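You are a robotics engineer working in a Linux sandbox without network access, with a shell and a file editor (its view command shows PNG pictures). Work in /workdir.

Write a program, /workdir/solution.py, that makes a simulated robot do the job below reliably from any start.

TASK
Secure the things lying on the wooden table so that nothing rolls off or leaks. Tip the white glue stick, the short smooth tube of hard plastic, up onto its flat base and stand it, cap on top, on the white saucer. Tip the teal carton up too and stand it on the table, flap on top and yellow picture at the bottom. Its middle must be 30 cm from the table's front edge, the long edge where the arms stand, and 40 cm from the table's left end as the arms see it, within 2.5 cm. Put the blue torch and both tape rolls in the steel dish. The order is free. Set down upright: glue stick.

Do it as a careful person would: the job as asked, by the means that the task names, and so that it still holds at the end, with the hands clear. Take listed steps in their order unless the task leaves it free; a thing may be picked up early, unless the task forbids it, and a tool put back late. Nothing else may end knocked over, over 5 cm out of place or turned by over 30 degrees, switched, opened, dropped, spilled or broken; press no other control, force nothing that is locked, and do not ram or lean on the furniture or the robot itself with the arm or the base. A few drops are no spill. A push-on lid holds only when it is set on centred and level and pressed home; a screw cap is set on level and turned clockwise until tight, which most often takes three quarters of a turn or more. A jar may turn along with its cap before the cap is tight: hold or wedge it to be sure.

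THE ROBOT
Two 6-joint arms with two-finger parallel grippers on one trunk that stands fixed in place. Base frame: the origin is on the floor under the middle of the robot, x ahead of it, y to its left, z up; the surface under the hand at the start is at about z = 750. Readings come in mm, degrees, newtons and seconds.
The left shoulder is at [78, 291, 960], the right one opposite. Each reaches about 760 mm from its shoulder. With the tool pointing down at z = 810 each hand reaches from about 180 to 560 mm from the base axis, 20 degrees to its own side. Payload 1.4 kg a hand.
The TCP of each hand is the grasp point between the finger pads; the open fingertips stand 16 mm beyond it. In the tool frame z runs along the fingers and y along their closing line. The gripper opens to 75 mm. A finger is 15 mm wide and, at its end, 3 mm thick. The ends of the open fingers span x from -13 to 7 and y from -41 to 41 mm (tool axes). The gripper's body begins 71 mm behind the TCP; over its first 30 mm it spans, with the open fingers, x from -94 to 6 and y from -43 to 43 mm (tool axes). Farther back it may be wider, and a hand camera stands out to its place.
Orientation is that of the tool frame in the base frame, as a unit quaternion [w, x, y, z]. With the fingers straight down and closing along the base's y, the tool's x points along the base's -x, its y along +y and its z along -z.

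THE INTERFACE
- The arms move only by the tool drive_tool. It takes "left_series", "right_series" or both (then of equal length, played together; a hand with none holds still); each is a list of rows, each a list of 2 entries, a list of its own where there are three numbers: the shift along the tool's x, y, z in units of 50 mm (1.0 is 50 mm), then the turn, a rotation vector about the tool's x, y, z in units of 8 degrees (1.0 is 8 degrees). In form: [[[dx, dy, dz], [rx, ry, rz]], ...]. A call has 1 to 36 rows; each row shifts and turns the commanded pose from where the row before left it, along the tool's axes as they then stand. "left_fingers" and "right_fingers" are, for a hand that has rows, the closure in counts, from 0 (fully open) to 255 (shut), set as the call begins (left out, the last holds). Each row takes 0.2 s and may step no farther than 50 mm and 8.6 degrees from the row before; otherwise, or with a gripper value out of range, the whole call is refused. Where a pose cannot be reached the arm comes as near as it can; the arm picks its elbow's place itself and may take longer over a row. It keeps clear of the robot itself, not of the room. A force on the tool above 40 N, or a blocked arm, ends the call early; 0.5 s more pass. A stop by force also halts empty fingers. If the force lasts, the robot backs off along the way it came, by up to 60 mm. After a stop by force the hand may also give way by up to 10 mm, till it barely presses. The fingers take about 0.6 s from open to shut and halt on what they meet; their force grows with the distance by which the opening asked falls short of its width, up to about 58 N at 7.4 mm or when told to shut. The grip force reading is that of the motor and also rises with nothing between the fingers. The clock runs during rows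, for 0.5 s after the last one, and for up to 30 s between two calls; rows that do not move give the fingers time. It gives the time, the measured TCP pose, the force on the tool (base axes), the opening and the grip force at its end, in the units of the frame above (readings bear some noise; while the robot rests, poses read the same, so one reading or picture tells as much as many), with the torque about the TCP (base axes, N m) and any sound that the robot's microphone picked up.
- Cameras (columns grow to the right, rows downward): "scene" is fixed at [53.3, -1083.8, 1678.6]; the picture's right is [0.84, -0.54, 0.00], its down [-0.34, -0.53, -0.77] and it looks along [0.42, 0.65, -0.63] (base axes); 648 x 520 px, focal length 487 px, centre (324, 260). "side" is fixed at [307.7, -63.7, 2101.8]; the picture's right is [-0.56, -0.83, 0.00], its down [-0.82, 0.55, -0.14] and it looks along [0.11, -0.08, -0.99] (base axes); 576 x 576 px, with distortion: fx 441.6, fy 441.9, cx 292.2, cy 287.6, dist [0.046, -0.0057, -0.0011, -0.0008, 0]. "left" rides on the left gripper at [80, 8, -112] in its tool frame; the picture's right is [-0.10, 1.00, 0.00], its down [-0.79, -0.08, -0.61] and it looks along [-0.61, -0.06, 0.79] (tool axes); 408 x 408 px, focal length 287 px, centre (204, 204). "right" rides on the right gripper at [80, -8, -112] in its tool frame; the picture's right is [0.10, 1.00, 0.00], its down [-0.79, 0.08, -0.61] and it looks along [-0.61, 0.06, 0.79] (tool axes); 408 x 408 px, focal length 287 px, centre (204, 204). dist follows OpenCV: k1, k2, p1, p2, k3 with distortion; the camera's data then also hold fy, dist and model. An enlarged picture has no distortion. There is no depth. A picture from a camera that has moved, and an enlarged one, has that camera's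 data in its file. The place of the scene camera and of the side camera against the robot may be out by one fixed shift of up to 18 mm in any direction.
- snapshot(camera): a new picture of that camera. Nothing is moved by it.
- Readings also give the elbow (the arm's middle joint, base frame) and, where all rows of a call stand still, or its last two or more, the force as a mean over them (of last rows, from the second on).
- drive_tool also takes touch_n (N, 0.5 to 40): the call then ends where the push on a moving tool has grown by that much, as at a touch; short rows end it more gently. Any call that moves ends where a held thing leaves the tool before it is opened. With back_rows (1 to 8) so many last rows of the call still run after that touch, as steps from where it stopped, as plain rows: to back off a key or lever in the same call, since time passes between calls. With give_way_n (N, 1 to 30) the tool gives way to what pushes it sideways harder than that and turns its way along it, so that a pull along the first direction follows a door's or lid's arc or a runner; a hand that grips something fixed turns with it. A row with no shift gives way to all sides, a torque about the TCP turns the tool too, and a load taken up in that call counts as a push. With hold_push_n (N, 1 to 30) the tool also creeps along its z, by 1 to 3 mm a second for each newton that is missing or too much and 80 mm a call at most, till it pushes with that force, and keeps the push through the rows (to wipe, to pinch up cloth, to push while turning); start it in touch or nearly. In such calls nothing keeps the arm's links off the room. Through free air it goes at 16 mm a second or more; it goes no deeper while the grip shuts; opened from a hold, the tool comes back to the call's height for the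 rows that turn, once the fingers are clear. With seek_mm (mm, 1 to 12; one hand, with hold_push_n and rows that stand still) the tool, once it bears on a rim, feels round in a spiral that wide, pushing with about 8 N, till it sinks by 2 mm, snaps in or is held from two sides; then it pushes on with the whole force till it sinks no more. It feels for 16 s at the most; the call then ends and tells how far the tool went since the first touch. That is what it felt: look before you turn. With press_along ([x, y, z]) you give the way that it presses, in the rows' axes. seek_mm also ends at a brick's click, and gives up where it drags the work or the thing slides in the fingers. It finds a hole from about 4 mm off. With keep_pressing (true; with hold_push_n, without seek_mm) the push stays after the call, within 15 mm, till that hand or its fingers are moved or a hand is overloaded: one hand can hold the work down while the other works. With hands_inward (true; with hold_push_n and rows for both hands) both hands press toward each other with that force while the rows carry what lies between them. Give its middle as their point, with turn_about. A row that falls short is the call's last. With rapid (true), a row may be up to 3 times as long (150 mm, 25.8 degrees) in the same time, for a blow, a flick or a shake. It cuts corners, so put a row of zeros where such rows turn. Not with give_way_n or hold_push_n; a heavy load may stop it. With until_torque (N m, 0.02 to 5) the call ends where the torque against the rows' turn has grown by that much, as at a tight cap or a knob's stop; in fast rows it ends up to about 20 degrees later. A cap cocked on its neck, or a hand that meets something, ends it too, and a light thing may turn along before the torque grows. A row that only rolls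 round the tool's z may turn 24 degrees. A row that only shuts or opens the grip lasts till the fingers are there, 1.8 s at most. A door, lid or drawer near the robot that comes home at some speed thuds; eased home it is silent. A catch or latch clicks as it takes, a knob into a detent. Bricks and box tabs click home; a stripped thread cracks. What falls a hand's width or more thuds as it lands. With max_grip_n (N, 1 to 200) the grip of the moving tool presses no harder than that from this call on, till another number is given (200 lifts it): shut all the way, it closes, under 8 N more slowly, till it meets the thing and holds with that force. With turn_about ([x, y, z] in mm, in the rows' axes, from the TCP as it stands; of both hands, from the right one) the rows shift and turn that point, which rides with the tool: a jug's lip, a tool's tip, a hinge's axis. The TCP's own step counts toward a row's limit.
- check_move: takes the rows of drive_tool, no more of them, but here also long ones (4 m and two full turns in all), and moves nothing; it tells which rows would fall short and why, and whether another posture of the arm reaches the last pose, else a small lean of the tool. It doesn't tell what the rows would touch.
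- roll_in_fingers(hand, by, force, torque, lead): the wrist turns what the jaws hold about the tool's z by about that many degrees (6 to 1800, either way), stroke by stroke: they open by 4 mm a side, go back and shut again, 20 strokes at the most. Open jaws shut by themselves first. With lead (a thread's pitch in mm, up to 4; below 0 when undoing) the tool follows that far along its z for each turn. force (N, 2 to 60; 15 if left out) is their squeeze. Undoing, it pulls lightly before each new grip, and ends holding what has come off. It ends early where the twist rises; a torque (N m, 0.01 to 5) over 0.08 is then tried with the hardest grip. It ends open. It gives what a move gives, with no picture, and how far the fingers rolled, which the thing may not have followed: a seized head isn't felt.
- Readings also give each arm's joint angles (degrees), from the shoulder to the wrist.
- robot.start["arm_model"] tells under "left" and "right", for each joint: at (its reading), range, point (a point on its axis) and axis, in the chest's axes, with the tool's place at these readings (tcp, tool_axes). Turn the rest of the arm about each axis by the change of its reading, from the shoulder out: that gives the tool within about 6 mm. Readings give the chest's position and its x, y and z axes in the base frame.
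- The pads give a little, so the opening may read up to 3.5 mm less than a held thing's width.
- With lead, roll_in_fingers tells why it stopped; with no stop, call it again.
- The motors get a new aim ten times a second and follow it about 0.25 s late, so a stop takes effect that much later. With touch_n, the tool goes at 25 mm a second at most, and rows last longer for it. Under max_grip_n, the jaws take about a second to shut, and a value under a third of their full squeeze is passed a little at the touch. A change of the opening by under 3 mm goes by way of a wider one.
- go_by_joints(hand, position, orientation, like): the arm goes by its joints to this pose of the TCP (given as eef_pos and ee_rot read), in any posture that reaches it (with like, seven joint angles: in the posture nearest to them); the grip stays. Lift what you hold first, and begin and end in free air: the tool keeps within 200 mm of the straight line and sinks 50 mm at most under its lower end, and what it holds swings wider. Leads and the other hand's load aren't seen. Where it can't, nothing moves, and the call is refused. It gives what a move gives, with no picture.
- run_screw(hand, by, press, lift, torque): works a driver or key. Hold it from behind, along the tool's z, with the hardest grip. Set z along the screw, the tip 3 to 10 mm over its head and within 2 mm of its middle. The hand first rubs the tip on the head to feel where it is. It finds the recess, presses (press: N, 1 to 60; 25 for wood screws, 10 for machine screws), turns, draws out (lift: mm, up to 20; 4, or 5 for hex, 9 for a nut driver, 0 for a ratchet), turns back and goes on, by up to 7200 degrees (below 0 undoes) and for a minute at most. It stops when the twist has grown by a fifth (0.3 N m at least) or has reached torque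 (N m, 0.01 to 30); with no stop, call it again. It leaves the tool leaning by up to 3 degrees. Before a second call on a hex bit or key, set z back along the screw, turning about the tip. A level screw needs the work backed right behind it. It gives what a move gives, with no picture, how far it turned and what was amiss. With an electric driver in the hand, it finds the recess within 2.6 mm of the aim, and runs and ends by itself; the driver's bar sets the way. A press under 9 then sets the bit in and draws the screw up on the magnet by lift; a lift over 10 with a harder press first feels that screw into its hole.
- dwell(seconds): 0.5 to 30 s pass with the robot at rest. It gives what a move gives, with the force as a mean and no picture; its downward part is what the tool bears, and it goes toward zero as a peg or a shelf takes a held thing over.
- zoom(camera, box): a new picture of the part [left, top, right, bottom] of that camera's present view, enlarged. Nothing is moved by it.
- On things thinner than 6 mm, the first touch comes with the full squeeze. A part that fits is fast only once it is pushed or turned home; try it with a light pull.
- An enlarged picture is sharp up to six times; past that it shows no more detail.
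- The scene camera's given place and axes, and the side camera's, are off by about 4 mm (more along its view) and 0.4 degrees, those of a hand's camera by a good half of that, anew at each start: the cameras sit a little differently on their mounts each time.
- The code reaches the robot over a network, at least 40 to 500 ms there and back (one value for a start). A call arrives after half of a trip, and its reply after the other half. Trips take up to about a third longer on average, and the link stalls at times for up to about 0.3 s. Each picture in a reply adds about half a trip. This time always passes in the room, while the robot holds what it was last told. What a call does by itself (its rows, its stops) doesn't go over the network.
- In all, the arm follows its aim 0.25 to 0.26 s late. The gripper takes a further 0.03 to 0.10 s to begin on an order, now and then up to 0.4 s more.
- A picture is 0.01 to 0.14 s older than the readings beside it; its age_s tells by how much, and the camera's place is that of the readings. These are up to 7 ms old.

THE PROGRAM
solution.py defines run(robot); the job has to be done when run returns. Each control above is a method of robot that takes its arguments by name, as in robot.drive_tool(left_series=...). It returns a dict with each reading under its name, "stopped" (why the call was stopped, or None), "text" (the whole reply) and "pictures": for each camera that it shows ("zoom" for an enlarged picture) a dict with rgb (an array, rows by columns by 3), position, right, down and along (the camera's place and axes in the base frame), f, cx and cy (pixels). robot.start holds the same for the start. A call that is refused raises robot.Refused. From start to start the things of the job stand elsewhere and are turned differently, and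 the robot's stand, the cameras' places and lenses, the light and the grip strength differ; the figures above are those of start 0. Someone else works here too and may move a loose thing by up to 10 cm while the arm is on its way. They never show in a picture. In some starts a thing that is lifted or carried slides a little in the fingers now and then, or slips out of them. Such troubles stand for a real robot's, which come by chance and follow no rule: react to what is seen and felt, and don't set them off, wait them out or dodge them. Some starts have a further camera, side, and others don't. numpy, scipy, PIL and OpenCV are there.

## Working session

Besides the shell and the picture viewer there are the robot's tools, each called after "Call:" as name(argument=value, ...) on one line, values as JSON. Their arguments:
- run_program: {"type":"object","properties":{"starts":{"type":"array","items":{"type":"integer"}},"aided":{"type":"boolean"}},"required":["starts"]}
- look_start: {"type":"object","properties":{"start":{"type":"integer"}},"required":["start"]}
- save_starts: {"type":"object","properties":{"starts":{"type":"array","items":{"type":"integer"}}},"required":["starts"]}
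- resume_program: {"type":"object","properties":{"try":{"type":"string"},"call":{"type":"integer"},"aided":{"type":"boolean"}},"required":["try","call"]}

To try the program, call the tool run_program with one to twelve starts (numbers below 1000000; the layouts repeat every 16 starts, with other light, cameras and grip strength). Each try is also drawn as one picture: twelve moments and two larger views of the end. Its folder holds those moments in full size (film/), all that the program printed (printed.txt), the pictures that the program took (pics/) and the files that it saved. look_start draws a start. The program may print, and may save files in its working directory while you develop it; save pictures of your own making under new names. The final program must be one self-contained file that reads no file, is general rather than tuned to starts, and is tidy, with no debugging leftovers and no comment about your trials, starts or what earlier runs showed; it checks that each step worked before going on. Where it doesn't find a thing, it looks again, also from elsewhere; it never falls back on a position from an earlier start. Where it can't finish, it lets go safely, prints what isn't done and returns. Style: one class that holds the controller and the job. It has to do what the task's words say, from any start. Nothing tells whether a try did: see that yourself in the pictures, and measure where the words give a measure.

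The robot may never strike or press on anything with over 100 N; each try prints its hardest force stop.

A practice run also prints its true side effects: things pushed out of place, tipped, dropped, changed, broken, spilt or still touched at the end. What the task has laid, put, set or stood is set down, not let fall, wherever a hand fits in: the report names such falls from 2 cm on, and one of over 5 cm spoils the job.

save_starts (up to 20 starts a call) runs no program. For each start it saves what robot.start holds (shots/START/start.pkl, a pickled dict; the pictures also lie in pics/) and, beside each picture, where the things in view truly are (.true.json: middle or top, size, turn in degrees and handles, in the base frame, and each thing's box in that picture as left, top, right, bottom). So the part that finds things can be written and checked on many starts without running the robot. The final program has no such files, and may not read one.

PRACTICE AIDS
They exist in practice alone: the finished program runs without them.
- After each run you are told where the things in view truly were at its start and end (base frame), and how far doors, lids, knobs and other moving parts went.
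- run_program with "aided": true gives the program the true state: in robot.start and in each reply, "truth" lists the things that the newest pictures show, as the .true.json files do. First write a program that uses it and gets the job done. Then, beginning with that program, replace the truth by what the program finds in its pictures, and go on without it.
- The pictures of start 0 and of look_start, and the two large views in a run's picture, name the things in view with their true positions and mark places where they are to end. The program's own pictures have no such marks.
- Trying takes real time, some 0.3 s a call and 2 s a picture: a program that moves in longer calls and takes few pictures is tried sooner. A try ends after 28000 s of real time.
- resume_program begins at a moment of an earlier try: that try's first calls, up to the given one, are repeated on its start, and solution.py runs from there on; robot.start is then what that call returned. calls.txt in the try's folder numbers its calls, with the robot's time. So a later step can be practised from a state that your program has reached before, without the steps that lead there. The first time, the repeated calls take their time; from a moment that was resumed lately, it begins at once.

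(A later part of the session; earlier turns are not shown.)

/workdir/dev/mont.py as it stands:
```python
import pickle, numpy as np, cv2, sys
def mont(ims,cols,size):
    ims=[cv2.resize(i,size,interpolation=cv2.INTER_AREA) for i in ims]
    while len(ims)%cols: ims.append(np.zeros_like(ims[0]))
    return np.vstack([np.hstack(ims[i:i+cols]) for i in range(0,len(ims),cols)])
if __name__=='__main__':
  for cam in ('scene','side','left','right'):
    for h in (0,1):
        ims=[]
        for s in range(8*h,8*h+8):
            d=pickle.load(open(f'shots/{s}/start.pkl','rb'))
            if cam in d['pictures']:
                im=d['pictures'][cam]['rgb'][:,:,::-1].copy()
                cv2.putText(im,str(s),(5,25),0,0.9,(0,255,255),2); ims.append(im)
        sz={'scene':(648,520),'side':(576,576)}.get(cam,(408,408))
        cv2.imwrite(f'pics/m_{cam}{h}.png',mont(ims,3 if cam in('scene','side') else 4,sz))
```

```bash
cd /workdir/dev; wc -l src/*.py; cat src/70_job.py
```

```text
   87 src/00_head.py
  154 src/10_geo.py
  125 src/20_motion.py
   97 src/30_pictures.py
  188 src/40_calib.py
  297 src/50_things.py
  232 src/60_plan.py
  307 src/70_job.py
 1487 total

    # ---------------------------------------------------------------- keeping track of the things

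    def hide_robot(self, shot):
        """Mark the parts of a picture that the robot may hide."""
        shot.hidden = []
        ball = 55 * np.array([step / np.linalg.norm(step) for step in product((-1, 0, 1), repeat=3) if any(step)])
        for side in [shot.camera] if shot.camera in SIDES else SIDES:
            opening = self.reading[side + "_width"]
            parts = [self.finger_points(opening, way) for way in (-1, 1)]
            if side == shot.camera:
                parts.append(np.array(list(product((-94, -6), (-70, 70), (-58, -71)))))
                shot.hidden.append(np.array(list(product((0, STAND_FRONT), range(-400, 401, 25), (TABLE, STAND_TOP)))))
            else:
                links = self.links(side, self.joints(side))
                starts = np.r_[links[:1] - 90 * Z, links]
                shot.hidden += [np.r_[start + ball, end + ball] for start, end in zip(starts, links)]
                points = self.hand_points(opening)
                parts.append(np.r_[points[points[:, 2] < -50], ball - [HAND_OFFSET, 0, HAND]])
            shot.hidden += [self.carry(self.tool(side), part) for part in parts]
        return shot

    def look(self, side):
        """A hand's whole picture, which also refines its arm's calibration."""
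        shot = self.picture(side)
        sight = SimpleNamespace(**vars(shot))
        self.learn_from(sight)
        del sight.rgb
        self.place_camera(shot)
        return self.hide_robot(shot)

    def close_up(self, camera, thing, reach=150):
        """An enlarged picture of what is within a reach of a thing."""
        whole, place = self.view(camera), thing.pose[:3, 3] + 25 * Z
        middle, half = self.project(whole, place), whole.f * reach / np.linalg.norm(place - whole.pose[:3, 3])
        return self.hide_robot(self.picture(camera, np.r_[middle - half, middle + half]))

    def look_at(self, place, unlike=None):
        """A hand's picture of a place on the table: from above if it can be, or else from far off an earlier one."""
        heights = self.heights()
        views = np.array([self.looking_down([*place, TABLE + 50], lean, heading) @ self.pose([20, 0, -distance])
                          for distance, lean, heading in product((130, 90), (0, 20, 35), (0, -40, 40))])
        fits = {}
        for side in SIDES:
            fits[side] = np.minimum(self.fitness(side, views, 10 * Z, OPENING, heights, 12), 1)
            fits[side] -= 1e-4 * np.linalg.norm(self.tool(side)[:2, 3] - place)
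            if unlike:
                apart = np.linalg.norm((views @ self.mount(side) - unlike.pose)[:, :3, 3], axis=1)
                fits[side] += 0.003 * apart * (fits[side] > 0.4)
        side = max(SIDES, key=lambda side: fits[side].max())
        if fits[side].max() < 0.35:
            raise self.Trouble("no hand gets over the place to be looked at")
        self.go_over(side, views[fits[side].argmax()], heights)
        return self.look(side)

    def recheck(self, shot, thing):
        """A thing's pose and match from a hand's picture or else the scene camera's; no match if the robot hides it."""
        if self.share_seen(shot, thing, thing.pose) < 0.4:
            shot = self.close_up("scene", thing)
        if self.share_seen(shot, thing, thing.pose) < 0.4:
            return thing.pose, None
        return self.confirm(shot, thing, thing.pose)

    def note(self, thing, pose):
        """Take down a thing's pose; what lies in the dish goes along with it."""
        if thing is self.dish and thing.pose is not None:
            pose = pose @ self.pose(turn=180 * Z * (pose[:3, 0] @ thing.pose[:3, 0] < 0))
            for content in list(filter(self.is_done, (self.torch, *self.rolls))):
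                content.pose = pose @ np.linalg.inv(thing.pose) @ content.pose
        thing.pose = pose

    def find(self, shot, thing):
        """Look for a thing where it was and then anywhere in the picture; returns whether it is found."""
        twins = [roll.pose[:3, 3] for roll in self.rolls
                 if thing in self.rolls and roll is not thing and roll.pose is not None]
        # The dish's wall hides what lies in it from afar; that counts as found unless its like is seen outside.
        afar = shot.camera not in SIDES
        stowed = afar and self.vessel_for(thing) is self.dish and self.is_done(thing)

        def allowed(points):
            free = ~(stowed & self.inside(self.dish, points, -10))
            free &= ~((thing is self.stick) & self.inside(self.saucer, points))
            for twin in twins:
                free = free & (np.linalg.norm((points - twin)[..., :2], axis=-1) > 28)
            return free

        pose, match = None, 0.0
        if not (thing.pose is None or stowed or self.on_saucer(thing, thing.pose)):
            pose, match = self.confirm(shot, thing, thing.pose)
        if match < SURE:
            other, better = self.search(shot, thing, allowed)
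            if stowed:
                return better < SURE
            if better > max(match + 0.1, thing.least):
                pose, match = other, better
        # A pose that is known from close by is better than one from afar.
        if match >= SEEN and not (afar and thing.pose is not None and self.drift(thing, pose) < 13):
            self.note(thing, pose)
        return match >= SEEN

    def look_over(self):
        """Bring every thing's pose up to date from above; what isn't seen there is sought with the hands."""
        for side in SIDES:
            self.park(side)
        overview = self.hide_robot(self.survey())
        order = self.things[:2] + sorted(self.things[2:], key=self.is_done)
        lost = [thing for thing in order if not self.find(overview, thing)]
        self.map_clutter(overview, lost)
        for thing in lost:
            if not self.seek(thing) and thing.pose is not None:
                thing.lose(thing.pose)
        self.map_clutter(overview, [])

    def inspect_saucer(self):
        """See from three sides whether the glue stick stands or lies on the saucer; returns whether it is there."""
        shots = [self.close_up("scene", self.saucer, 100)]
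        for _ in range(2):
            side = self.look_at(self.saucer.pose[:2, 3], shots[-1] if shots[1:] else None).camera
            shots.append(self.close_up(side, self.saucer, 100))
        pose, match = self.search_saucer(shots)
        if match >= SEEN:
            self.stick.pose = pose
        return match >= SEEN

    def seek(self, thing):
        """Look for a thing with the hands' cameras, first over the place where it was; returns whether it is seen."""
        last = thing.lost_at if thing.pose is None else thing.pose
        places = [pose[:2, 3] for pose in (last, self.dish.pose) if pose is not None]
        places += [(self.corner[0, 3] + x, y) for x in (70, 220) for y in (220, 70, -80, -230)]
        if thing is self.stick and last is not None and self.inside(self.saucer, last[:3, 3], -60):
            with suppress(self.Trouble):
                if self.inspect_saucer():
                    return True
        for place in places if thing.hunts < 2 else ():
            with suppress(self.Trouble):
                if self.find(self.look_at(place), thing):
                    return True
        thing.hunts += 1
        return False

    # ---------------------------------------------------------------- moving one thing

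    def go_over(self, side, tool, heights, load=None):
        """Bring one hand to a pose in free air, with the other out of its way."""
        for other in SIDES.keys() - {side}:
            self.park(other)
        self.travel(side, self.joints_for(side, tool)[0], heights, load)

    def holds(self, move):
        return abs(self.reading[move.side + "_width"] + 1.5 - move.width) < 6

    def pick(self, move):
        """Check from close by that the thing is still there, then grip and lift it."""
        side, thing = move.side, move.thing
        away = self.way_out(thing, thing.pose, thing.pose @ move.grasp)
        self.set_fingers(side, OPENING)
        self.go_over(side, self.pose(away) @ thing.pose @ move.grasp, self.heights())
        shot = self.look(side)
        if self.on_saucer(thing, thing.pose):
            pose, match = self.pose(self.shift_of(self.saucer, shot)) @ thing.pose, None
        else:
            pose, match = self.recheck(shot, thing)
        if match is not None and (match < SEEN or self.drift(thing, pose) > 17):
            self.find(shot, thing)
            raise self.Trouble(f"the {thing.name} isn't where it was")
        thing.pose = move.origin = pose
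        tool = pose @ move.grasp
        self.set_fingers(side, self.openings(move.width, self.inside(self.dish, pose[:3, 3])))
        left = self.close_in(side, tool, away / np.linalg.norm(away), 44, 0)
        if (self.settle(side, tool) if left is None else left) > 6:
            raise self.Trouble(f"the fingers don't get round the {thing.name}")
        self.set_fingers(side, 0, thing.squeeze)
        if not self.holds(move):
            raise self.Trouble(f"the fingers missed the {thing.name}")
        thing.held, self.bias[side] = True, np.zeros(6)
        self.straight(side, self.pose(LIFT * Z) @ tool)
        self.settle(side, self.pose(LIFT * Z) @ tool, 4)

    def bring(self, move, goal):
        """Carry the held thing over a pose."""
        load = self.carry(np.linalg.inv(move.grasp), move.thing.skin[::2])
        self.go_over(move.side, self.pose(LIFT * Z) @ goal @ move.grasp, move.heights, load)
        if not self.holds(move):
            raise self.Trouble(f"the {move.thing.name} slipped")
        move.thing.pose = self.tool(move.side) @ np.linalg.inv(move.grasp)

    def shift_of(self, vessel, shot):
        """Look whether the dish or saucer under the hand is still there; returns a small shift to follow."""
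        pose, match = self.recheck(shot, vessel)
        if match is None:
            return np.zeros(3)
        if match < 0.8 * SEEN or self.drift(vessel, pose) > 16:
            raise self.Trouble(f"the {vessel.name} isn't where it was")
        return 0.6 * (pose - vessel.pose)[:3, 3] * (match > SURE)

    def set_down(self, move, goal, leeway=np.inf):
        """Lower the held thing until it bears on something, at most a leeway above the goal, and let go of it."""
        side, thing = move.side, move.thing
        in_dish = self.inside(self.dish, goal[:3, 3])
        left = self.close_in(side, goal @ move.grasp, Z, 42 if in_dish else 28, -20)
        if left is None or left > leeway or not self.holds(move):
            raise self.Trouble(f"the {thing.name} doesn't come to rest where it should")
        self.bias[side] = np.zeros(6)
        self.straight(side, self.tool(side))
        self.set_fingers(side, self.openings(move.width, in_dish))
        thing.held, thing.pose = False, goal.copy()
        thing.pose[2, 3] = self.floor(goal[:3, 3]) + self.resting(thing)[2, 3]
        tool = self.tool(side)
        self.straight(side, self.pose(self.way_out(thing, goal, tool)) @ tool)
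        self.set_fingers(side, OPENING)

    def inspect_dish(self):
        """See from close by how the things have come to rest in the dish."""
        shot = self.look_at(self.dish.pose[:2, 3])
        if self.find(shot, self.dish):
            for thing in list(filter(self.is_done, (self.torch, *self.rolls))):
                if not self.find(shot, thing):
                    thing.lose(thing.pose)

    def make(self, move):
        """Carry out a planned move."""
        thing, goal = move.thing, move.goal
        vessel = self.vessel_for(thing) if move.final else None
        self.pick(move)
        self.bring(move, goal)
        shot = self.look(move.side)
        if vessel:
            goal = self.pose(self.shift_of(vessel, shot)) @ goal
        self.set_down(move, goal, 18 if vessel is self.dish else 14)
        thing.stopovers += not move.final
        if vessel is self.dish:
            self.inspect_dish()

    def recover(self, move):
        """After a trouble, put what is still held back or else down where it is, and get the hand up and open."""
        side, thing = move.side, move.thing
        thing.failed_grips.append((side, move.origin @ move.grasp))
        if thing.held:
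            thing.failed_goals.append(move.goal)
        self.bias[side] = np.zeros(6)
        for back in (True, True, False):
            with suppress(self.Trouble):
                if thing.held and self.holds(move):
                    pose = self.tool(side) @ np.linalg.inv(move.grasp)
                    height = self.carry(pose, thing.corners)[:, 2].min() - TABLE
                    if back:
                        self.straight(side, self.pose(max(LIFT - height, 10) * Z) @ self.tool(side))
                        self.bring(move, move.origin)
                    self.set_down(move, move.origin if back else self.pose(-height * Z) @ pose)
                    return
        if thing.held:
            thing.lose(self.tool(side))
        with suppress(self.Trouble):
            self.set_fingers(side, self.reading[side + "_width"] + 14)
            tool = self.tool(side)
            if tool[2, 3] < (move.origin @ move.grasp)[2, 3] + LIFT - 10:
                self.straight(side, self.pose(self.way_out(thing, move.origin, tool)) @ tool)
            self.set_fingers(side, OPENING)

    # ---------------------------------------------------------------- the job

    def get_ready(self):
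        for side in SIDES:
            self.jump(side, READY)
            self.follow(side, PARKED)
        self.overview = self.hide_robot(self.survey())
        self.calibrate()
        self.find_corner(self.overview)
        self.overview = self.view("scene")

    def undone(self):
        return [thing for thing in (self.torch, *self.rolls, self.carton, self.stick) if not self.is_done(thing)]

    def next_move(self):
        """The first good move; the things that can topple come late, and those that keep failing last."""
        order, moves = sorted(self.undone(), key=lambda thing: len(thing.failed_grips) // 3), []
        for move in filter(None, map(self.plan, order)):
            moves.append(move)
            if move.value > 0.55:
                break
        return max(moves, key=lambda move: move.value, default=None)

    def work(self):
        try:
            self.get_ready()
            for count in range(MOST_MOVES + 1):
                move = None
                try:
                    self.look_over()
                    move = self.next_move() if count < MOST_MOVES else None
                    if move is None:
                        break
                    self.make(move)
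                except self.Trouble as trouble:
                    print(f"Trouble: {trouble}.")
                    if move:
                        self.recover(move)
            for side in SIDES:
                self.park(side)
        except self.Trouble as trouble:
            print(f"Giving up: {trouble}.")
        undone = ", ".join(thing.name for thing in self.undone())
        print(f"Not done: {undone}." if undone else "All is done.")


def run(robot):
    TableJob(robot).work()
```

```bash
cd /workdir/dev; cat src/60_plan.py; cat src/00_head.py
```

```text
    # ---------------------------------------------------------------- planning

    @staticmethod
    def finger_points(opening, way):
        """Points on the edges of one finger."""
        return np.array([(x, way * (opening / 2 + y), z)
                         for z, back, thickness in FINGER for x in (back, 7) for y in (0, thickness)])

    def hand_points(self, opening):
        """Points on the fingers, their slides, the gripper's body and the camera, in the tool frame."""
        slides = product((-90, -64, -16), np.outer([-1, 1], [opening / 2, opening / 2 + 28]).ravel(), [-58])
        body = product((-94, -69, -44, -19, 6), (-43, -22, 0, 22, 43), [-69])
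        neck = [(-76, 0, -120), (-44, -32, -120), (-44, 32, -120), (20, 0, -113), (50, 0, -113)]
        camera = product((77, 99), (-19, 19), (-109, -131))
        return np.vstack([*(self.finger_points(opening, way) for way in (-1, 1)), *slides, *body, *neck, *camera])

    def heights(self, without=None):
        """The height of everything on the table, widened by each of the gaps."""
        top = cv2.resize(self.clutter, MAP[:1:-1], interpolation=cv2.INTER_NEAREST)
        for thing in self.things:
            if thing.pose is None or thing is without:
                continue
            # Between each two rings, a round back is built up in three steps.
            rings = self.carry(thing.pose, thing.corners).reshape(-1, 32, 3)
            rings = rings[:, rings[0, :, 2].argsort()]
            slabs = [(pair[:, low:].reshape(-1, 3), pair[:, high, 2].max())
                     for pair in np.stack([rings[:-1], rings[1:]], 1) for low, high in ((0, 22), (22, 26), (26, 31))]
            if thing is self.torch:
                switch = self.carry(thing.pose, SWITCH)
                slabs.append((switch, switch[:, 2].max()))
            slabs.sort(key=lambda slab: slab[1])
            if thing.hollow:
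                rings = np.vstack([np.linspace(*pair, 9) for pair in zip(thing.hollow, thing.hollow[1:])])
                section = np.c_[self.ring(thing.power), np.zeros(32)]
                slabs = [(self.carry(thing.pose, section * ring), TABLE + ring[2]) for ring in rings]
            layer = np.zeros_like(top)
            for points, height in slabs:
                cv2.fillConvexPoly(layer, cv2.convexHull(np.int32(np.round(points[:, 1::-1] - MAP[1::-1]))), height)
            top = np.maximum(top, layer)
        layers = []
        for step in np.diff(GAPS, prepend=0):
            top = cv2.dilate(top, cv2.getStructuringElement(cv2.MORPH_ELLIPSE, (2 * step + 1,) * 2))
            layers.append(top)
        return cv2.merge(layers)

    def gaps(self, heights, points):
        """How far points are from the things on the table, as far as the gaps tell it."""
        return np.minimum(np.float32(GAPS), points[..., 2:] - self.on_map(heights, points)).max(-1)

    def room(self, side, joints, points, heights, sink=0.0):
        """The least distance of these points of the hand, and of the wrist, from things, table and the robot's body."""
        def cloud(tool, links):
            wrist = links[:, 2:, None] + 42 * np.array([X, -X, Y, -Y, -Z, -0.71 * (X + Z)])
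            return np.float32(np.concatenate([self.carry(tool, points), wrist.reshape(len(joints), -1, 3)], 1))

        def off_body(at):
            shoulder = np.hypot(at[..., 0] - SHOULDER[0], at[..., 1] - SHOULDER[1] * SIDES[side]) - SHOULDER_RADIUS
            return np.minimum(np.maximum(at[..., 0] - STAND_FRONT, at[..., 2] - STAND_TOP),
                              np.maximum(shoulder, at[..., 2] - SHOULDER[2] - SHOULDER_RADIUS))

        world = cloud(self.tool_at(side, joints), self.links(side, joints))
        # The robot also keeps a margin from itself, and goes by its readings for that.
        body = np.minimum(off_body(world) - 6, off_body(cloud(*self.forward(side, joints))) - 10)
        world[..., 2] -= sink
        # The fingertips may come close to the table, since that is how they reach round a thing.
        table = world[..., 2] - TABLE - 2
        table[:, :len(points)] += 10 * ((points[:, 2] > -30) & (abs(points[:, 0]) < 30))
        return np.min([self.gaps(heights, world), body, table], (0, 2))

    def fitness(self, side, tools, away, opening, heights, ample):
        """How well an arm can work at each pose and leave it along the way given: 1 is good, 0 is barely."""
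        shape = tools.shape[:-2]
        stops = [self.joints_for(side, poses.reshape(-1, 4, 4)) for poses in (tools, self.pose(away) @ tools)]
        score = np.minimum((np.minimum(stops[0][1], stops[1][1]) - 2) / 7, 1.2)
        points = self.hand_points(opening)
        for joints, _ in stops:
            left = np.flatnonzero(score > 0)
            for part in np.array_split(left, len(left) // 4000 + 1) if len(left) else ():
                score[part] = np.minimum(score[part], self.room(side, joints[part], points, heights) / ample)
        return score.reshape(shape)

    def way_out(self, thing, poses, tools):
        """The hand comes to and leaves a low thing from above, and a tall one along the fingers."""
        tall = np.ptp(self.carry(poses, thing.corners[::4])[..., 2], axis=-1) > 65
        return np.where(tall[..., None], -55 * tools[..., :3, 2], LIFT * Z)

    def grasps(self, thing):
        """Ways to grip the thing as it rests, in its own frame, with the width gripped and a liking for each."""
        spin, tilt, grip = np.array(list(product(np.arange(0, 360, thing.repeat), np.arange(-180, 180, 5),
                                                 range(len(thing.grips))))).T
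        local = (self.pose(np.take(thing.grips, grip)[:, None] * Z, spin[:, None] * Z)
                 @ self.pose(turn=tilt[:, None] * X) @ self.pose(turn=-90 * Z))
        tools = thing.pose @ local
        lean = np.degrees(np.arccos(np.clip(-tools[:, 2, 2], -1, 1)))
        corners = self.carry(thing.pose, thing.corners)[:, 2]
        lowest = self.carry(tools, self.finger_points(0, 1))[..., 2].min(1)
        underside = np.maximum(corners.min(), tools[:, 2, 3] - thing.half.max())
        tools[:, 2, 3] += np.maximum(underside + thing.lowest - lowest, 0)
        local = np.linalg.inv(thing.pose) @ tools
        skin = self.carry(np.linalg.inv(local), thing.skin)
        behind = ((skin[..., 0] > -100) & (skin[..., 0] < 14) & (skin[..., 2] < -58)).any(1)
        at_camera = np.linalg.norm(skin - [88, 0, -120], axis=-1).min(1) < 32
        steepest = 80 if np.ptp(corners) > 65 else 26 if thing in self.rolls else 46
        keep = (abs(tools[:, 2, 1]) < 0.06) & (lean < steepest) & ~behind & ~at_camera
        near = abs(thing.skin[:, 2] - thing.grips[0]) < 12
        widths = np.ptp(skin[:, near, 1], axis=1)
        return local[keep], widths[keep], (-0.08 * grip - 0.15 * (lean / 40) ** 2)[keep]

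    def carton_goal(self):
        return self.carry(self.corner, np.array([[CARTON_FROM_FRONT, -CARTON_FROM_LEFT, 0]]))[0]

    def resting(self, thing):
        """The thing's pose with its place and heading taken out."""
        return min(thing.rests, key=lambda rest: abs(rest[2, :3] - thing.pose[2, :3]).sum())

    def goals(self, thing, heights):
        """Poses in which the thing may end, and what each is worth."""
        headings = self.pose(turn=np.arange(0, 360, 10)[:, None] * Z)
        if thing is self.carton or thing is self.stick:
            middle = self.carton_goal() if thing is self.carton else self.saucer.pose[:3, 3] + 5 * Z
            shifts = np.r_[[[0, 0, 0]], np.c_[9 * self.ring(2, 6), np.zeros(6)]]
            poses = (self.pose(middle + shifts + thing.length / 2 * Z)[:, None] @ headings).reshape(-1, 4, 4)
            free = self.gaps(heights, self.carry(poses, thing.skin) + 12 * Z).min(1)
            return poses, np.minimum(free / 8, 1.2) - 0.03 * np.linalg.norm(poses[:, :2, 3] - middle[:2], axis=1)
        # The torch lies along one side of the dish and the rolls along the other, a finger apart.
        if thing is self.torch:
            slots = np.array(list(product((-4, 0, 4), (-14, -12, -9, -5, 0, 5, 9, 12, 14), [0])))
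            headings = self.pose(turn=np.array([-6, -3, 0, 3, 6, 174, 177, 180, 183, 186])[:, None] * Z)
            head, tail = (abs(slots[:, [1]] + z * headings[:, 1, 0]) for z in (35, -29))
            worth = 0.4 + 0.07 * np.minimum(head, tail + 3)
        else:
            slots = np.array(list(product((-52, -42, -35, -29, -24, -18, 18, 24, 29, 35, 42, 52),
                                          (-27, -24, -21, -17, -9, 0, 9, 17, 21, 24, 27), [0])))
            worth = 1.3 - 0.025 * abs(abs(slots[:, [0]]) - 29) - 0.015 * abs(abs(slots[:, [1]]) - 23)
            headings = headings[::2]
        others = [other for other in self.rolls if other is not thing and self.is_done(other)]
        if others and not self.is_done(self.torch):
            lane = (others[0].pose - self.dish.pose)[:3, 3] @ self.dish.pose[:3, 1]
            worth = worth - 0.5 * ((slots[:, [1]] * lane < 0) != (thing is self.torch))
        poses = self.dish.pose @ self.pose(slots + 4 * Z)[:, None] @ headings @ self.resting(thing)
        # A thing that grazes the dish's wall or a neighbour still slides into place.
        skin = self.carry(poses, thing.skin - 3 * thing.normals)
        skin[..., 2] -= 2.5
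        rise, near = np.moveaxis(np.maximum(self.on_map(heights, skin)[..., :2] - skin[..., 2:], 0).max(2), -1, 0)
        poses[..., 2, 3] += np.maximum(rise - 12, 0)
        worth = worth - 0.035 * rise - 0.008 * near
        for failed in thing.failed_goals:
            worth -= 0.4 * (np.linalg.norm((poses - failed)[..., :2, 3], axis=-1) < 15)
        best = np.argsort(-worth.max(1))[:10]
        return poses[best].reshape(-1, 4, 4), worth[best].ravel()

    def stopovers(self, thing, heights):
        """Free poses on the table where the thing can be laid down to be gripped anew."""
        spots = np.array(list(product(range(70, 400, 30), range(-690, -60, 30), [0])))
        headings = self.pose(turn=np.arange(0, 360, 15)[:, None] * Z)
        rest = thing.rests[0] if thing.pose[2, 2] < -0.9 else self.resting(thing)
        poses = (self.corner @ self.pose(spots)[:, None] @ headings @ rest).reshape(-1, 4, 4)
        skin = self.carry(poses, thing.skin[::3])
        skin[..., 2] = TABLE
        elsewhere = np.linalg.norm((poses - thing.pose)[:, :3, 3], axis=1) > 40
        return poses[elsewhere & (self.gaps(heights, skin).min(1) >= GAPS[-1]) & (self.on_table(skin).min(1) > 45)]

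    def openings(self, width, in_dish=False):
        return min(width + (8 if in_dish else 20), OPENING)

    def vessel_for(self, thing):
        return self.saucer if thing is self.stick else self.dish if thing in (self.torch, *self.rolls) else None

    def plan(self, thing):
        """The thing's next move: to its goal or, where no one grip serves well, to a stopover."""
        if thing.pose is None or (self.vessel_for(thing) or thing).pose is None:
            return None
        heights = self.heights(thing)
        grasps, widths, liking = self.grasps(thing)
        goals, worth = self.goals(thing, heights)
        if not len(grasps):
            return None

        def rate(side, poses, chosen, in_dish=False):
            tools = poses[:, None] @ grasps[chosen]
            return self.fitness(side, tools, self.way_out(thing, poses[:, None], tools),
                                self.openings(widths.max(), in_dish) - 2 * in_dish, heights, 4 if in_dish else 8)

        def best_of(values, count):
            return np.argsort(-values)[:max(1, min(count, (values > 0).sum()))]

        everything, moves, picks, ends = np.arange(len(grasps)), [], {}, {}
        for side in SIDES:
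            picks[side] = rate(side, thing.pose[None], everything)[0]
            for tried, failed in thing.failed_grips:
                change = abs(thing.pose @ grasps - failed)[:, :3] / [0.2, 0.2, 0.2, 20]
                picks[side] -= 0.35 * (tried == side) * (change.max((1, 2)) < 1)
            ends[side] = np.minimum(rate(side, goals, everything, self.vessel_for(thing) is self.dish), 1.2)
            ends[side] = np.minimum(ends[side], worth[:, None]) + 0.1 * np.minimum(ends[side], worth[:, None].max())
            least = np.minimum(picks[side], ends[side])
            values = np.where(least > 0, least + liking + 0.1 * (picks[side] + worth[:, None]), -9)
            goal, grasp = np.unravel_index(values.argmax(), values.shape)
            moves.append((values.max(), side, grasp, goals[goal], True))
        if max(move[0] for move in moves) < 0.75 and thing.stopovers < 4:
            spots = self.stopovers(thing, heights)
            onward = np.full(len(spots), -9.0)
            for side in SIDES:
                end = ends[side].max(0)
                chosen = best_of(np.where(end > 0, end + liking, 0), 20)
                least = np.minimum(rate(side, spots, chosen), end[chosen])
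                onward = np.maximum(onward, np.where(least > 0, least + liking[chosen], -9).max(1))
            spots, onward = spots[onward > -9], onward[onward > -9]
            for side in SIDES if len(spots) else ():
                chosen = best_of(np.where(picks[side] > 0, picks[side] + liking, 0), 20)
                least = np.minimum(rate(side, spots, chosen), picks[side][chosen])
                change = spots - thing.pose
                values = (np.minimum(np.where(least > 0, least + liking[chosen], -9), onward[:, None] + 0.2)
                          + (0.3 * onward - 0.0004 * np.linalg.norm(change[:, :3, 3], axis=1)
                             - 0.02 * np.linalg.norm(change[:, :3, :3], axis=(1, 2)))[:, None] - 0.6)
                spot, grasp = np.unravel_index(values.argmax(), values.shape)
                moves.append((values.max(), side, chosen[grasp], spots[spot], False))
        value, side, grasp, goal, final = max(moves, key=lambda move: move[0])
        if value < -3:
            return None
        return SimpleNamespace(thing=thing, side=side, grasp=grasps[grasp], width=widths[grasp], heights=heights,
                               origin=thing.pose, goal=goal, final=final, value=value)

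    def is_done(self, thing):
        if thing.pose is None:
            return False
        middle, upright = thing.pose[:3, 3], thing.pose[2, 2] > 0.98
        if thing is self.carton:
            return upright and np.linalg.norm((middle - self.carton_goal())[:2]) < 18
        if thing is self.stick:
            return upright and self.inside(self.saucer, middle, 35)
        return self.inside(self.dish, middle, 14)
"""Stand up the glue stick and the carton, and put the torch and the tape rolls in the dish.

The arms and the scene camera are first calibrated against each other on the grain of the table.
Then each thing is found by its outline, moved along a planned route, and looked at again.
Lengths are in mm and angles in degrees.  A pose is a 4 x 4 matrix in the base frame.
"""
from contextlib import suppress
from itertools import product
from types import SimpleNamespace

import cv2
import numpy as np
from scipy.optimize import least_squares
from scipy.spatial.transform import Rotation

X, Y, Z = np.eye(3)
TABLE, TABLE_THICKNESS = 750.0, 14.0
CARTON_FROM_FRONT, CARTON_FROM_LEFT = 300.0, 400.0

# The arms: link lengths, each hand camera's place and axes in the tool frame, and the joints' friction.
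SIDES = {"left": 1, "right": -1}
SHOULDER = np.array([60.0, 300.0, 960.0])
UPPER_ARM, FOREARM, ELBOW_KINK = 264.0, 252.24, 13.76
WRIST, HAND, HAND_OFFSET = 74.0, 166.3, 44.0
CAMERA_AT, CAMERA_RIGHT, CAMERA_ALONG = (79.6, 7.7, -111.3), (-0.0974, 0.9952, 0.0), (-0.6091, -0.0596, 0.7909)
FINGERTIPS = np.array([[6.3, -39, 16], [6.3, 39, 16]])
OPENING = 75.0
FRICTION = np.array([0.2, 0.6, 0.35, 0.28, 0.33, 0.28])
STAND_FRONT, STAND_TOP, SHOULDER_RADIUS = 159.0, 854.0, 57.0
PARKED = np.array([-100.0, -25.0, 80.0, 80.0, 90.0, 0.0])
READY = np.array([-10.0, -5.0, 100.0, 80.0, 90.0, 0.0])

# A finger's flaring shape from its tip to its root: z, the least x and the thickness, in the tool frame.
FINGER = ((16, -6, 3), (8, -13, 4), (0, -20, 6), (-10, -27, 10), (-20, -36, 14), (-31, -47, 18), (-41, -60, 22),
          (-47, -75, 24), (-52, -92, 28))

# An arm's errors are the zeros of its joints, and a shift and a turn each of its shoulder and of its camera.
USUAL_ERRORS = np.array([0, 0.75, 0, 0, 0, 0] + [0, 0, 0, 0, -1.1, 0] + [0] * 6)
ERRORS_SPREAD = np.array([1, 1, 1, 4, 4, 4] + [15, 15, 15, 0.3, 0.4, 0.1] + [2.5] * 3 + [0.25] * 3)

# Where the left hand looks from to calibrate itself (x, y, z, lean, heading); the right one mirrors it.
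LOOKOUTS = ((380, 200, 930, 0, 0), (450, 240, 910, 0, -85), (400, 70, 910, 0, 35),
            (510, 60, 920, 28, -45), (500, 130, 910, 18, 55), (370, 150, 900, -12, -25))

# The part of the table's plane that is mapped: least x, least y, depth, width.
MAP = (150.0, -560.0, 660, 1040)

# The gaps that are told apart between the hand and a thing, how high a thing is lifted, and the most moves to try.
GAPS, LIFT, MOST_MOVES = (1, 4, 8, 14), 52.0, 22

# The least match with a picture for a thing to count as seen, and as surely seen.
SEEN, SURE = 0.5, 0.72

# The things, each with its z along its axis, towards the cap, flap or head.
#   rings: z and the two half widths of the outer shape; power: 2 for a round section, more for a square one
#   hollow: half widths and height over the table, from the rim in to the floor
#   colours: what its outline is filled with, the telling one first; bands: from z, to z, colour, least share
#   rests: turn about z, tilt of z from the vertical and height of the middle, for each way it can rest
#   repeat: the turn about z after which it is gripped the same; grips: where along z
#   lowest: the fingertips' least height over what it rests on; squeeze: in N
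#   yellow: the z below which it looks like the wood; least: the match that a new find needs
SHAPES = {
    "glue stick": dict(rings=[(-40.8, 10, 10), (40.8, 10, 10)], colours=("pale", "grey"),
                       bands=[(-38, 38, "pale", 0.8)],
                       rests=[(0, 90, 10), (0, 0, 40.8)], repeat=15, grips=(6, -2), lowest=2, squeeze=20, least=0.77),
    "carton": dict(rings=[(-71, 29, 21), (71, 29, 21)], power=60, colours=("teal", "grey", "cool"),
                   bands=[(48, 68, "teal", 0.6), (18, 45, "cool", 0.6), (-40, -15, "cool", 0.5),
                          (71.01, 72, "teal", 0.4), (-72, -71.01, "unteal", 0.7)],
                   rests=[(90, 90, 21), (0, 90, 29), (0, 0, 71), (0, 180, 71)], repeat=90, grips=(0, 14, 30),
                   lowest=5, squeeze=25, yellow=-42, least=0.7),
    "torch": dict(rings=[(-65, 14, 14), (20, 15, 15), (35, 18, 18), (65, 18, 18)], colours=("blue", "teal", "dark"),
                  bands=[(15, 60, "blue", 0.6), (-48, -18, "dark", 0.7)],
                  rests=[(0, 88, 17)], repeat=90, grips=(-19, -26), lowest=7, squeeze=30, least=0.58),
    "tape roll": dict(rings=[(-12.5, 16.5, 16.5), (-10, 17.7, 17.7), (10, 17.7, 17.7), (12.5, 16.5, 16.5)],
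                      colours=("pink", "pale"),
                      bands=[(-11, 11, "pink", 0.85), (12.6, 13, "grey", 0.7), (-13, -12.6, "grey", 0.7)],
                      rests=[(0, 0, 12.5), (0, 90, 18)], repeat=15, grips=(0,), lowest=11, squeeze=15, least=0.65),
    "dish": dict(rings=[(35, 92, 54.5), (38, 91, 53.5)], power=2.3, colours=("grey", "blue", "pink"),
                 bands=[(38.01, 39, "unwood", 0.9)], rests=[(0, 0, 0)], least=0.65,
                 hollow=[(92, 54.5, 39), (85, 49.5, 38), (73, 44.5, 4)]),
    "saucer": dict(rings=[(15.5, 60, 60), (17.5, 60, 60)], colours=("pale",), bands=[(17.51, 18, "pale", 0.9)],
                   rests=[(0, 0, 0)], least=0.7, hollow=[(60, 60, 18), (44, 44, 14), (34, 34, 5)]),
}

# The corners of a box round the torch's switch, which the fingers keep off.
SWITCH = np.array(list(product((-22, 22), (-12, 12), (-8, 14))))
```

```bash
cd /workdir; head -143 runs/024_start533333/calls.txt | tail -85 | tr '\n' ';' | cut -c1-3000; ls runs/024_start533333/pics | tr '\n' ' '; cat dev/mp.py
```

```text
59 156.8 s drive_tool;60 158.0 s drive_tool;61 159.3 s drive_tool;62 160.7 s drive_tool;63 162.5 s drive_tool;64 163.9 s drive_tool;65 167.4 s drive_tool;66 168.3 s go_by_joints;67 173.1 s drive_tool;68 173.2 s zoom;69 173.5 s zoom;70 173.7 s zoom;71 174.0 s zoom;72 180.5 s drive_tool;73 186.2 s drive_tool;74 186.3 s zoom;75 188.2 s drive_tool;76 189.5 s drive_tool;77 190.7 s drive_tool;78 192.1 s drive_tool;79 193.6 s drive_tool;80 194.8 s drive_tool;81 197.0 s drive_tool;82 199.3 s drive_tool;83 200.7 s drive_tool;84 202.4 s drive_tool;85 207.7 s drive_tool;86 208.5 s go_by_joints;87 213.3 s drive_tool;88 213.5 s zoom;89 213.7 s zoom;90 213.9 s zoom;91 214.2 s zoom;92 221.0 s drive_tool;93 226.3 s drive_tool;94 226.4 s zoom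;95 228.5 s drive_tool;96 229.7 s drive_tool;97 230.9 s drive_tool;98 232.2 s drive_tool;99 233.6 s drive_tool;100 234.8 s drive_tool;101 236.1 s drive_tool;102 237.3 s drive_tool;103 239.3 s drive_tool;104 241.2 s drive_tool;105 242.4 s drive_tool;106 243.6 s drive_tool;107 249.2 s drive_tool;108 249.3 s zoom;109 251.1 s drive_tool;110 252.3 s drive_tool;111 253.5 s drive_tool;112 255.0 s drive_tool;113 256.2 s drive_tool;114 257.4 s drive_tool;115 258.7 s drive_tool;116 259.9 s drive_tool;117 261.1 s drive_tool;118 262.4 s drive_tool;119 263.8 s drive_tool;120 265.2 s drive_tool;121 267.3 s drive_tool;122 268.7 s drive_tool;123 273.7 s drive_tool;124 273.8 s zoom;125 276.9 s drive_tool;126 277.8 s go_by_joints;127 282.6 s drive_tool;128 282.7 s zoom;129 283.0 s zoom;130 283.2 s zoom;131 283.5 s zoom;132 298.9 s drive_tool;133 304.0 s drive_tool;134 304.1 s zoom;135 306.1 s drive_tool;136 307.4 s drive_tool;137 308.6 s drive_tool;138 309.8 s drive_tool;139 311.1 s drive_tool;140 312.3 s drive_tool;141 313.5 s drive_tool;142 315.7 s drive_tool;143 317.6 s drive_tool;
000_left.json 000_left.png 000_right.json 000_right.png 000_scene.json 000_scene.png 000_side.json 000_side.png 007_zoom.json 007_zoom.png 008_zoom.json 008_zoom.png 009_zoom.json 009_zoom.png 010_zoom.json 010_zoom.png 014_zoom.json 014_zoom.png 017_zoom.json 017_zoom.png 020_zoom.json 020_zoom.png 023_zoom.json 023_zoom.png 026_zoom.json 026_zoom.png 029_zoom.json 029_zoom.png 035_zoom.json 035_zoom.png 038_zoom.json 038_zoom.png 041_zoom.json 041_zoom.png 044_zoom.json 044_zoom.png 047_zoom.json 047_zoom.png 050_zoom.json 050_zoom.png 053_zoom.json 053_zoom.png 055_zoom.json 055_zoom.png 056_zoom.json 056_zoom.png 057_zoom.json 057_zoom.png 061_zoom.json 061_zoom.png 073_zoom.json 073_zoom.png 091_zoom.json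 091_zoom.png 092_zoom.json 092_zoom.png 093_zoom.json 093_zoom.png 094_zoom.json 094_zoom.png 098_zoom.json 098_zoom.png 114_zoom.json 114_zoom.png 115_zoom.json 115_zoom.png 116_zoom.json 116_zoom.png 117_zoom.json 117_zoom.png 121_zoom.json 121_zoom.png 137_zoom.json 137_zoom.png 154_zoom.json 154_zoom.png 159_zoom.json 159_zoom.png 160_zoom.json 160_zoom.png 161_zoom.json 161_zoom.png 162_zoom.json 162_zoom.png 166_zoom.json 166_zoom.png 179_zoom.json 179_zoom.png 194_zoom.json 194_zoom.png 195_zoom.json 195_zoom.png 196_zoom.json 196_zoom.png 197_zoom.json 197_zoom.png 201_zoom.json 201_zoom.png 214_zoom.json 214_zoom.png 230_zoom.json 230_zoom.png 231_zoom.json 231_zoom.png 232_zoom.json 232_zoom.png 233_zoom.json 233_zoom.png 237_zoom.json 237_zoom.png 248_zoom.json 248_zoom.png 265_zoom.json 265_zoom.png 266_zoom.json 266_zoom.png 267_zoom.json 267_zoom.png 268_zoom.json 268_zoom.png 271_zoom.json 271_zoom.png 282_zoom.json 282_zoom.png 300_zoom.json 300_zoom.png 301_zoom.json 301_zoom.png 302_zoom.json 302_zoom.png 303_zoom.json 303_zoom.png 304_zoom.json 304_zoom.png 308_zoom.json 308_zoom.png 309_zoom.json 309_zoom.png 311_zoom.json 311_zoom.png 312_zoom.json 312_zoom.png # montage of a plain run's pictures by call number: mp.py RUN:START n...
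import cv2,sys,glob,numpy as np
from mont import mont
r,s=sys.argv[1].split(':'); d=f'/workdir/runs/{int(r):03d}_start{s}'
calls=[int(l.split()[0]) for l in open(d+'/calls.txt') if 'zoom' in l]
fs=sorted(glob.glob(d+'/pics/*_zoom.png'),key=lambda f:int(f.split('/')[-1].split('_')[0])); F=dict(zip(calls,fs))
ims=[]
for n in map(int,sys.argv[2:]):
    im=cv2.imread(F[n]); im=np.uint8(np.clip(im*1.6,0,255)); cv2.putText(im,str(n),(4,20),0,.7,(0,255,255),2); ims.append(im)
cols=min(len(ims),3 if len(ims)<=6 else 4); sz=min(1800//cols,600)
cv2.imwrite('/workdir/pics/t.png',mont(ims,cols,(sz,sz)))
```

```bash
cd /workdir/dev; python3 mp.py 24:533333 74 94 108 124 128 129 130 131 269
```

```text
(no output)
```

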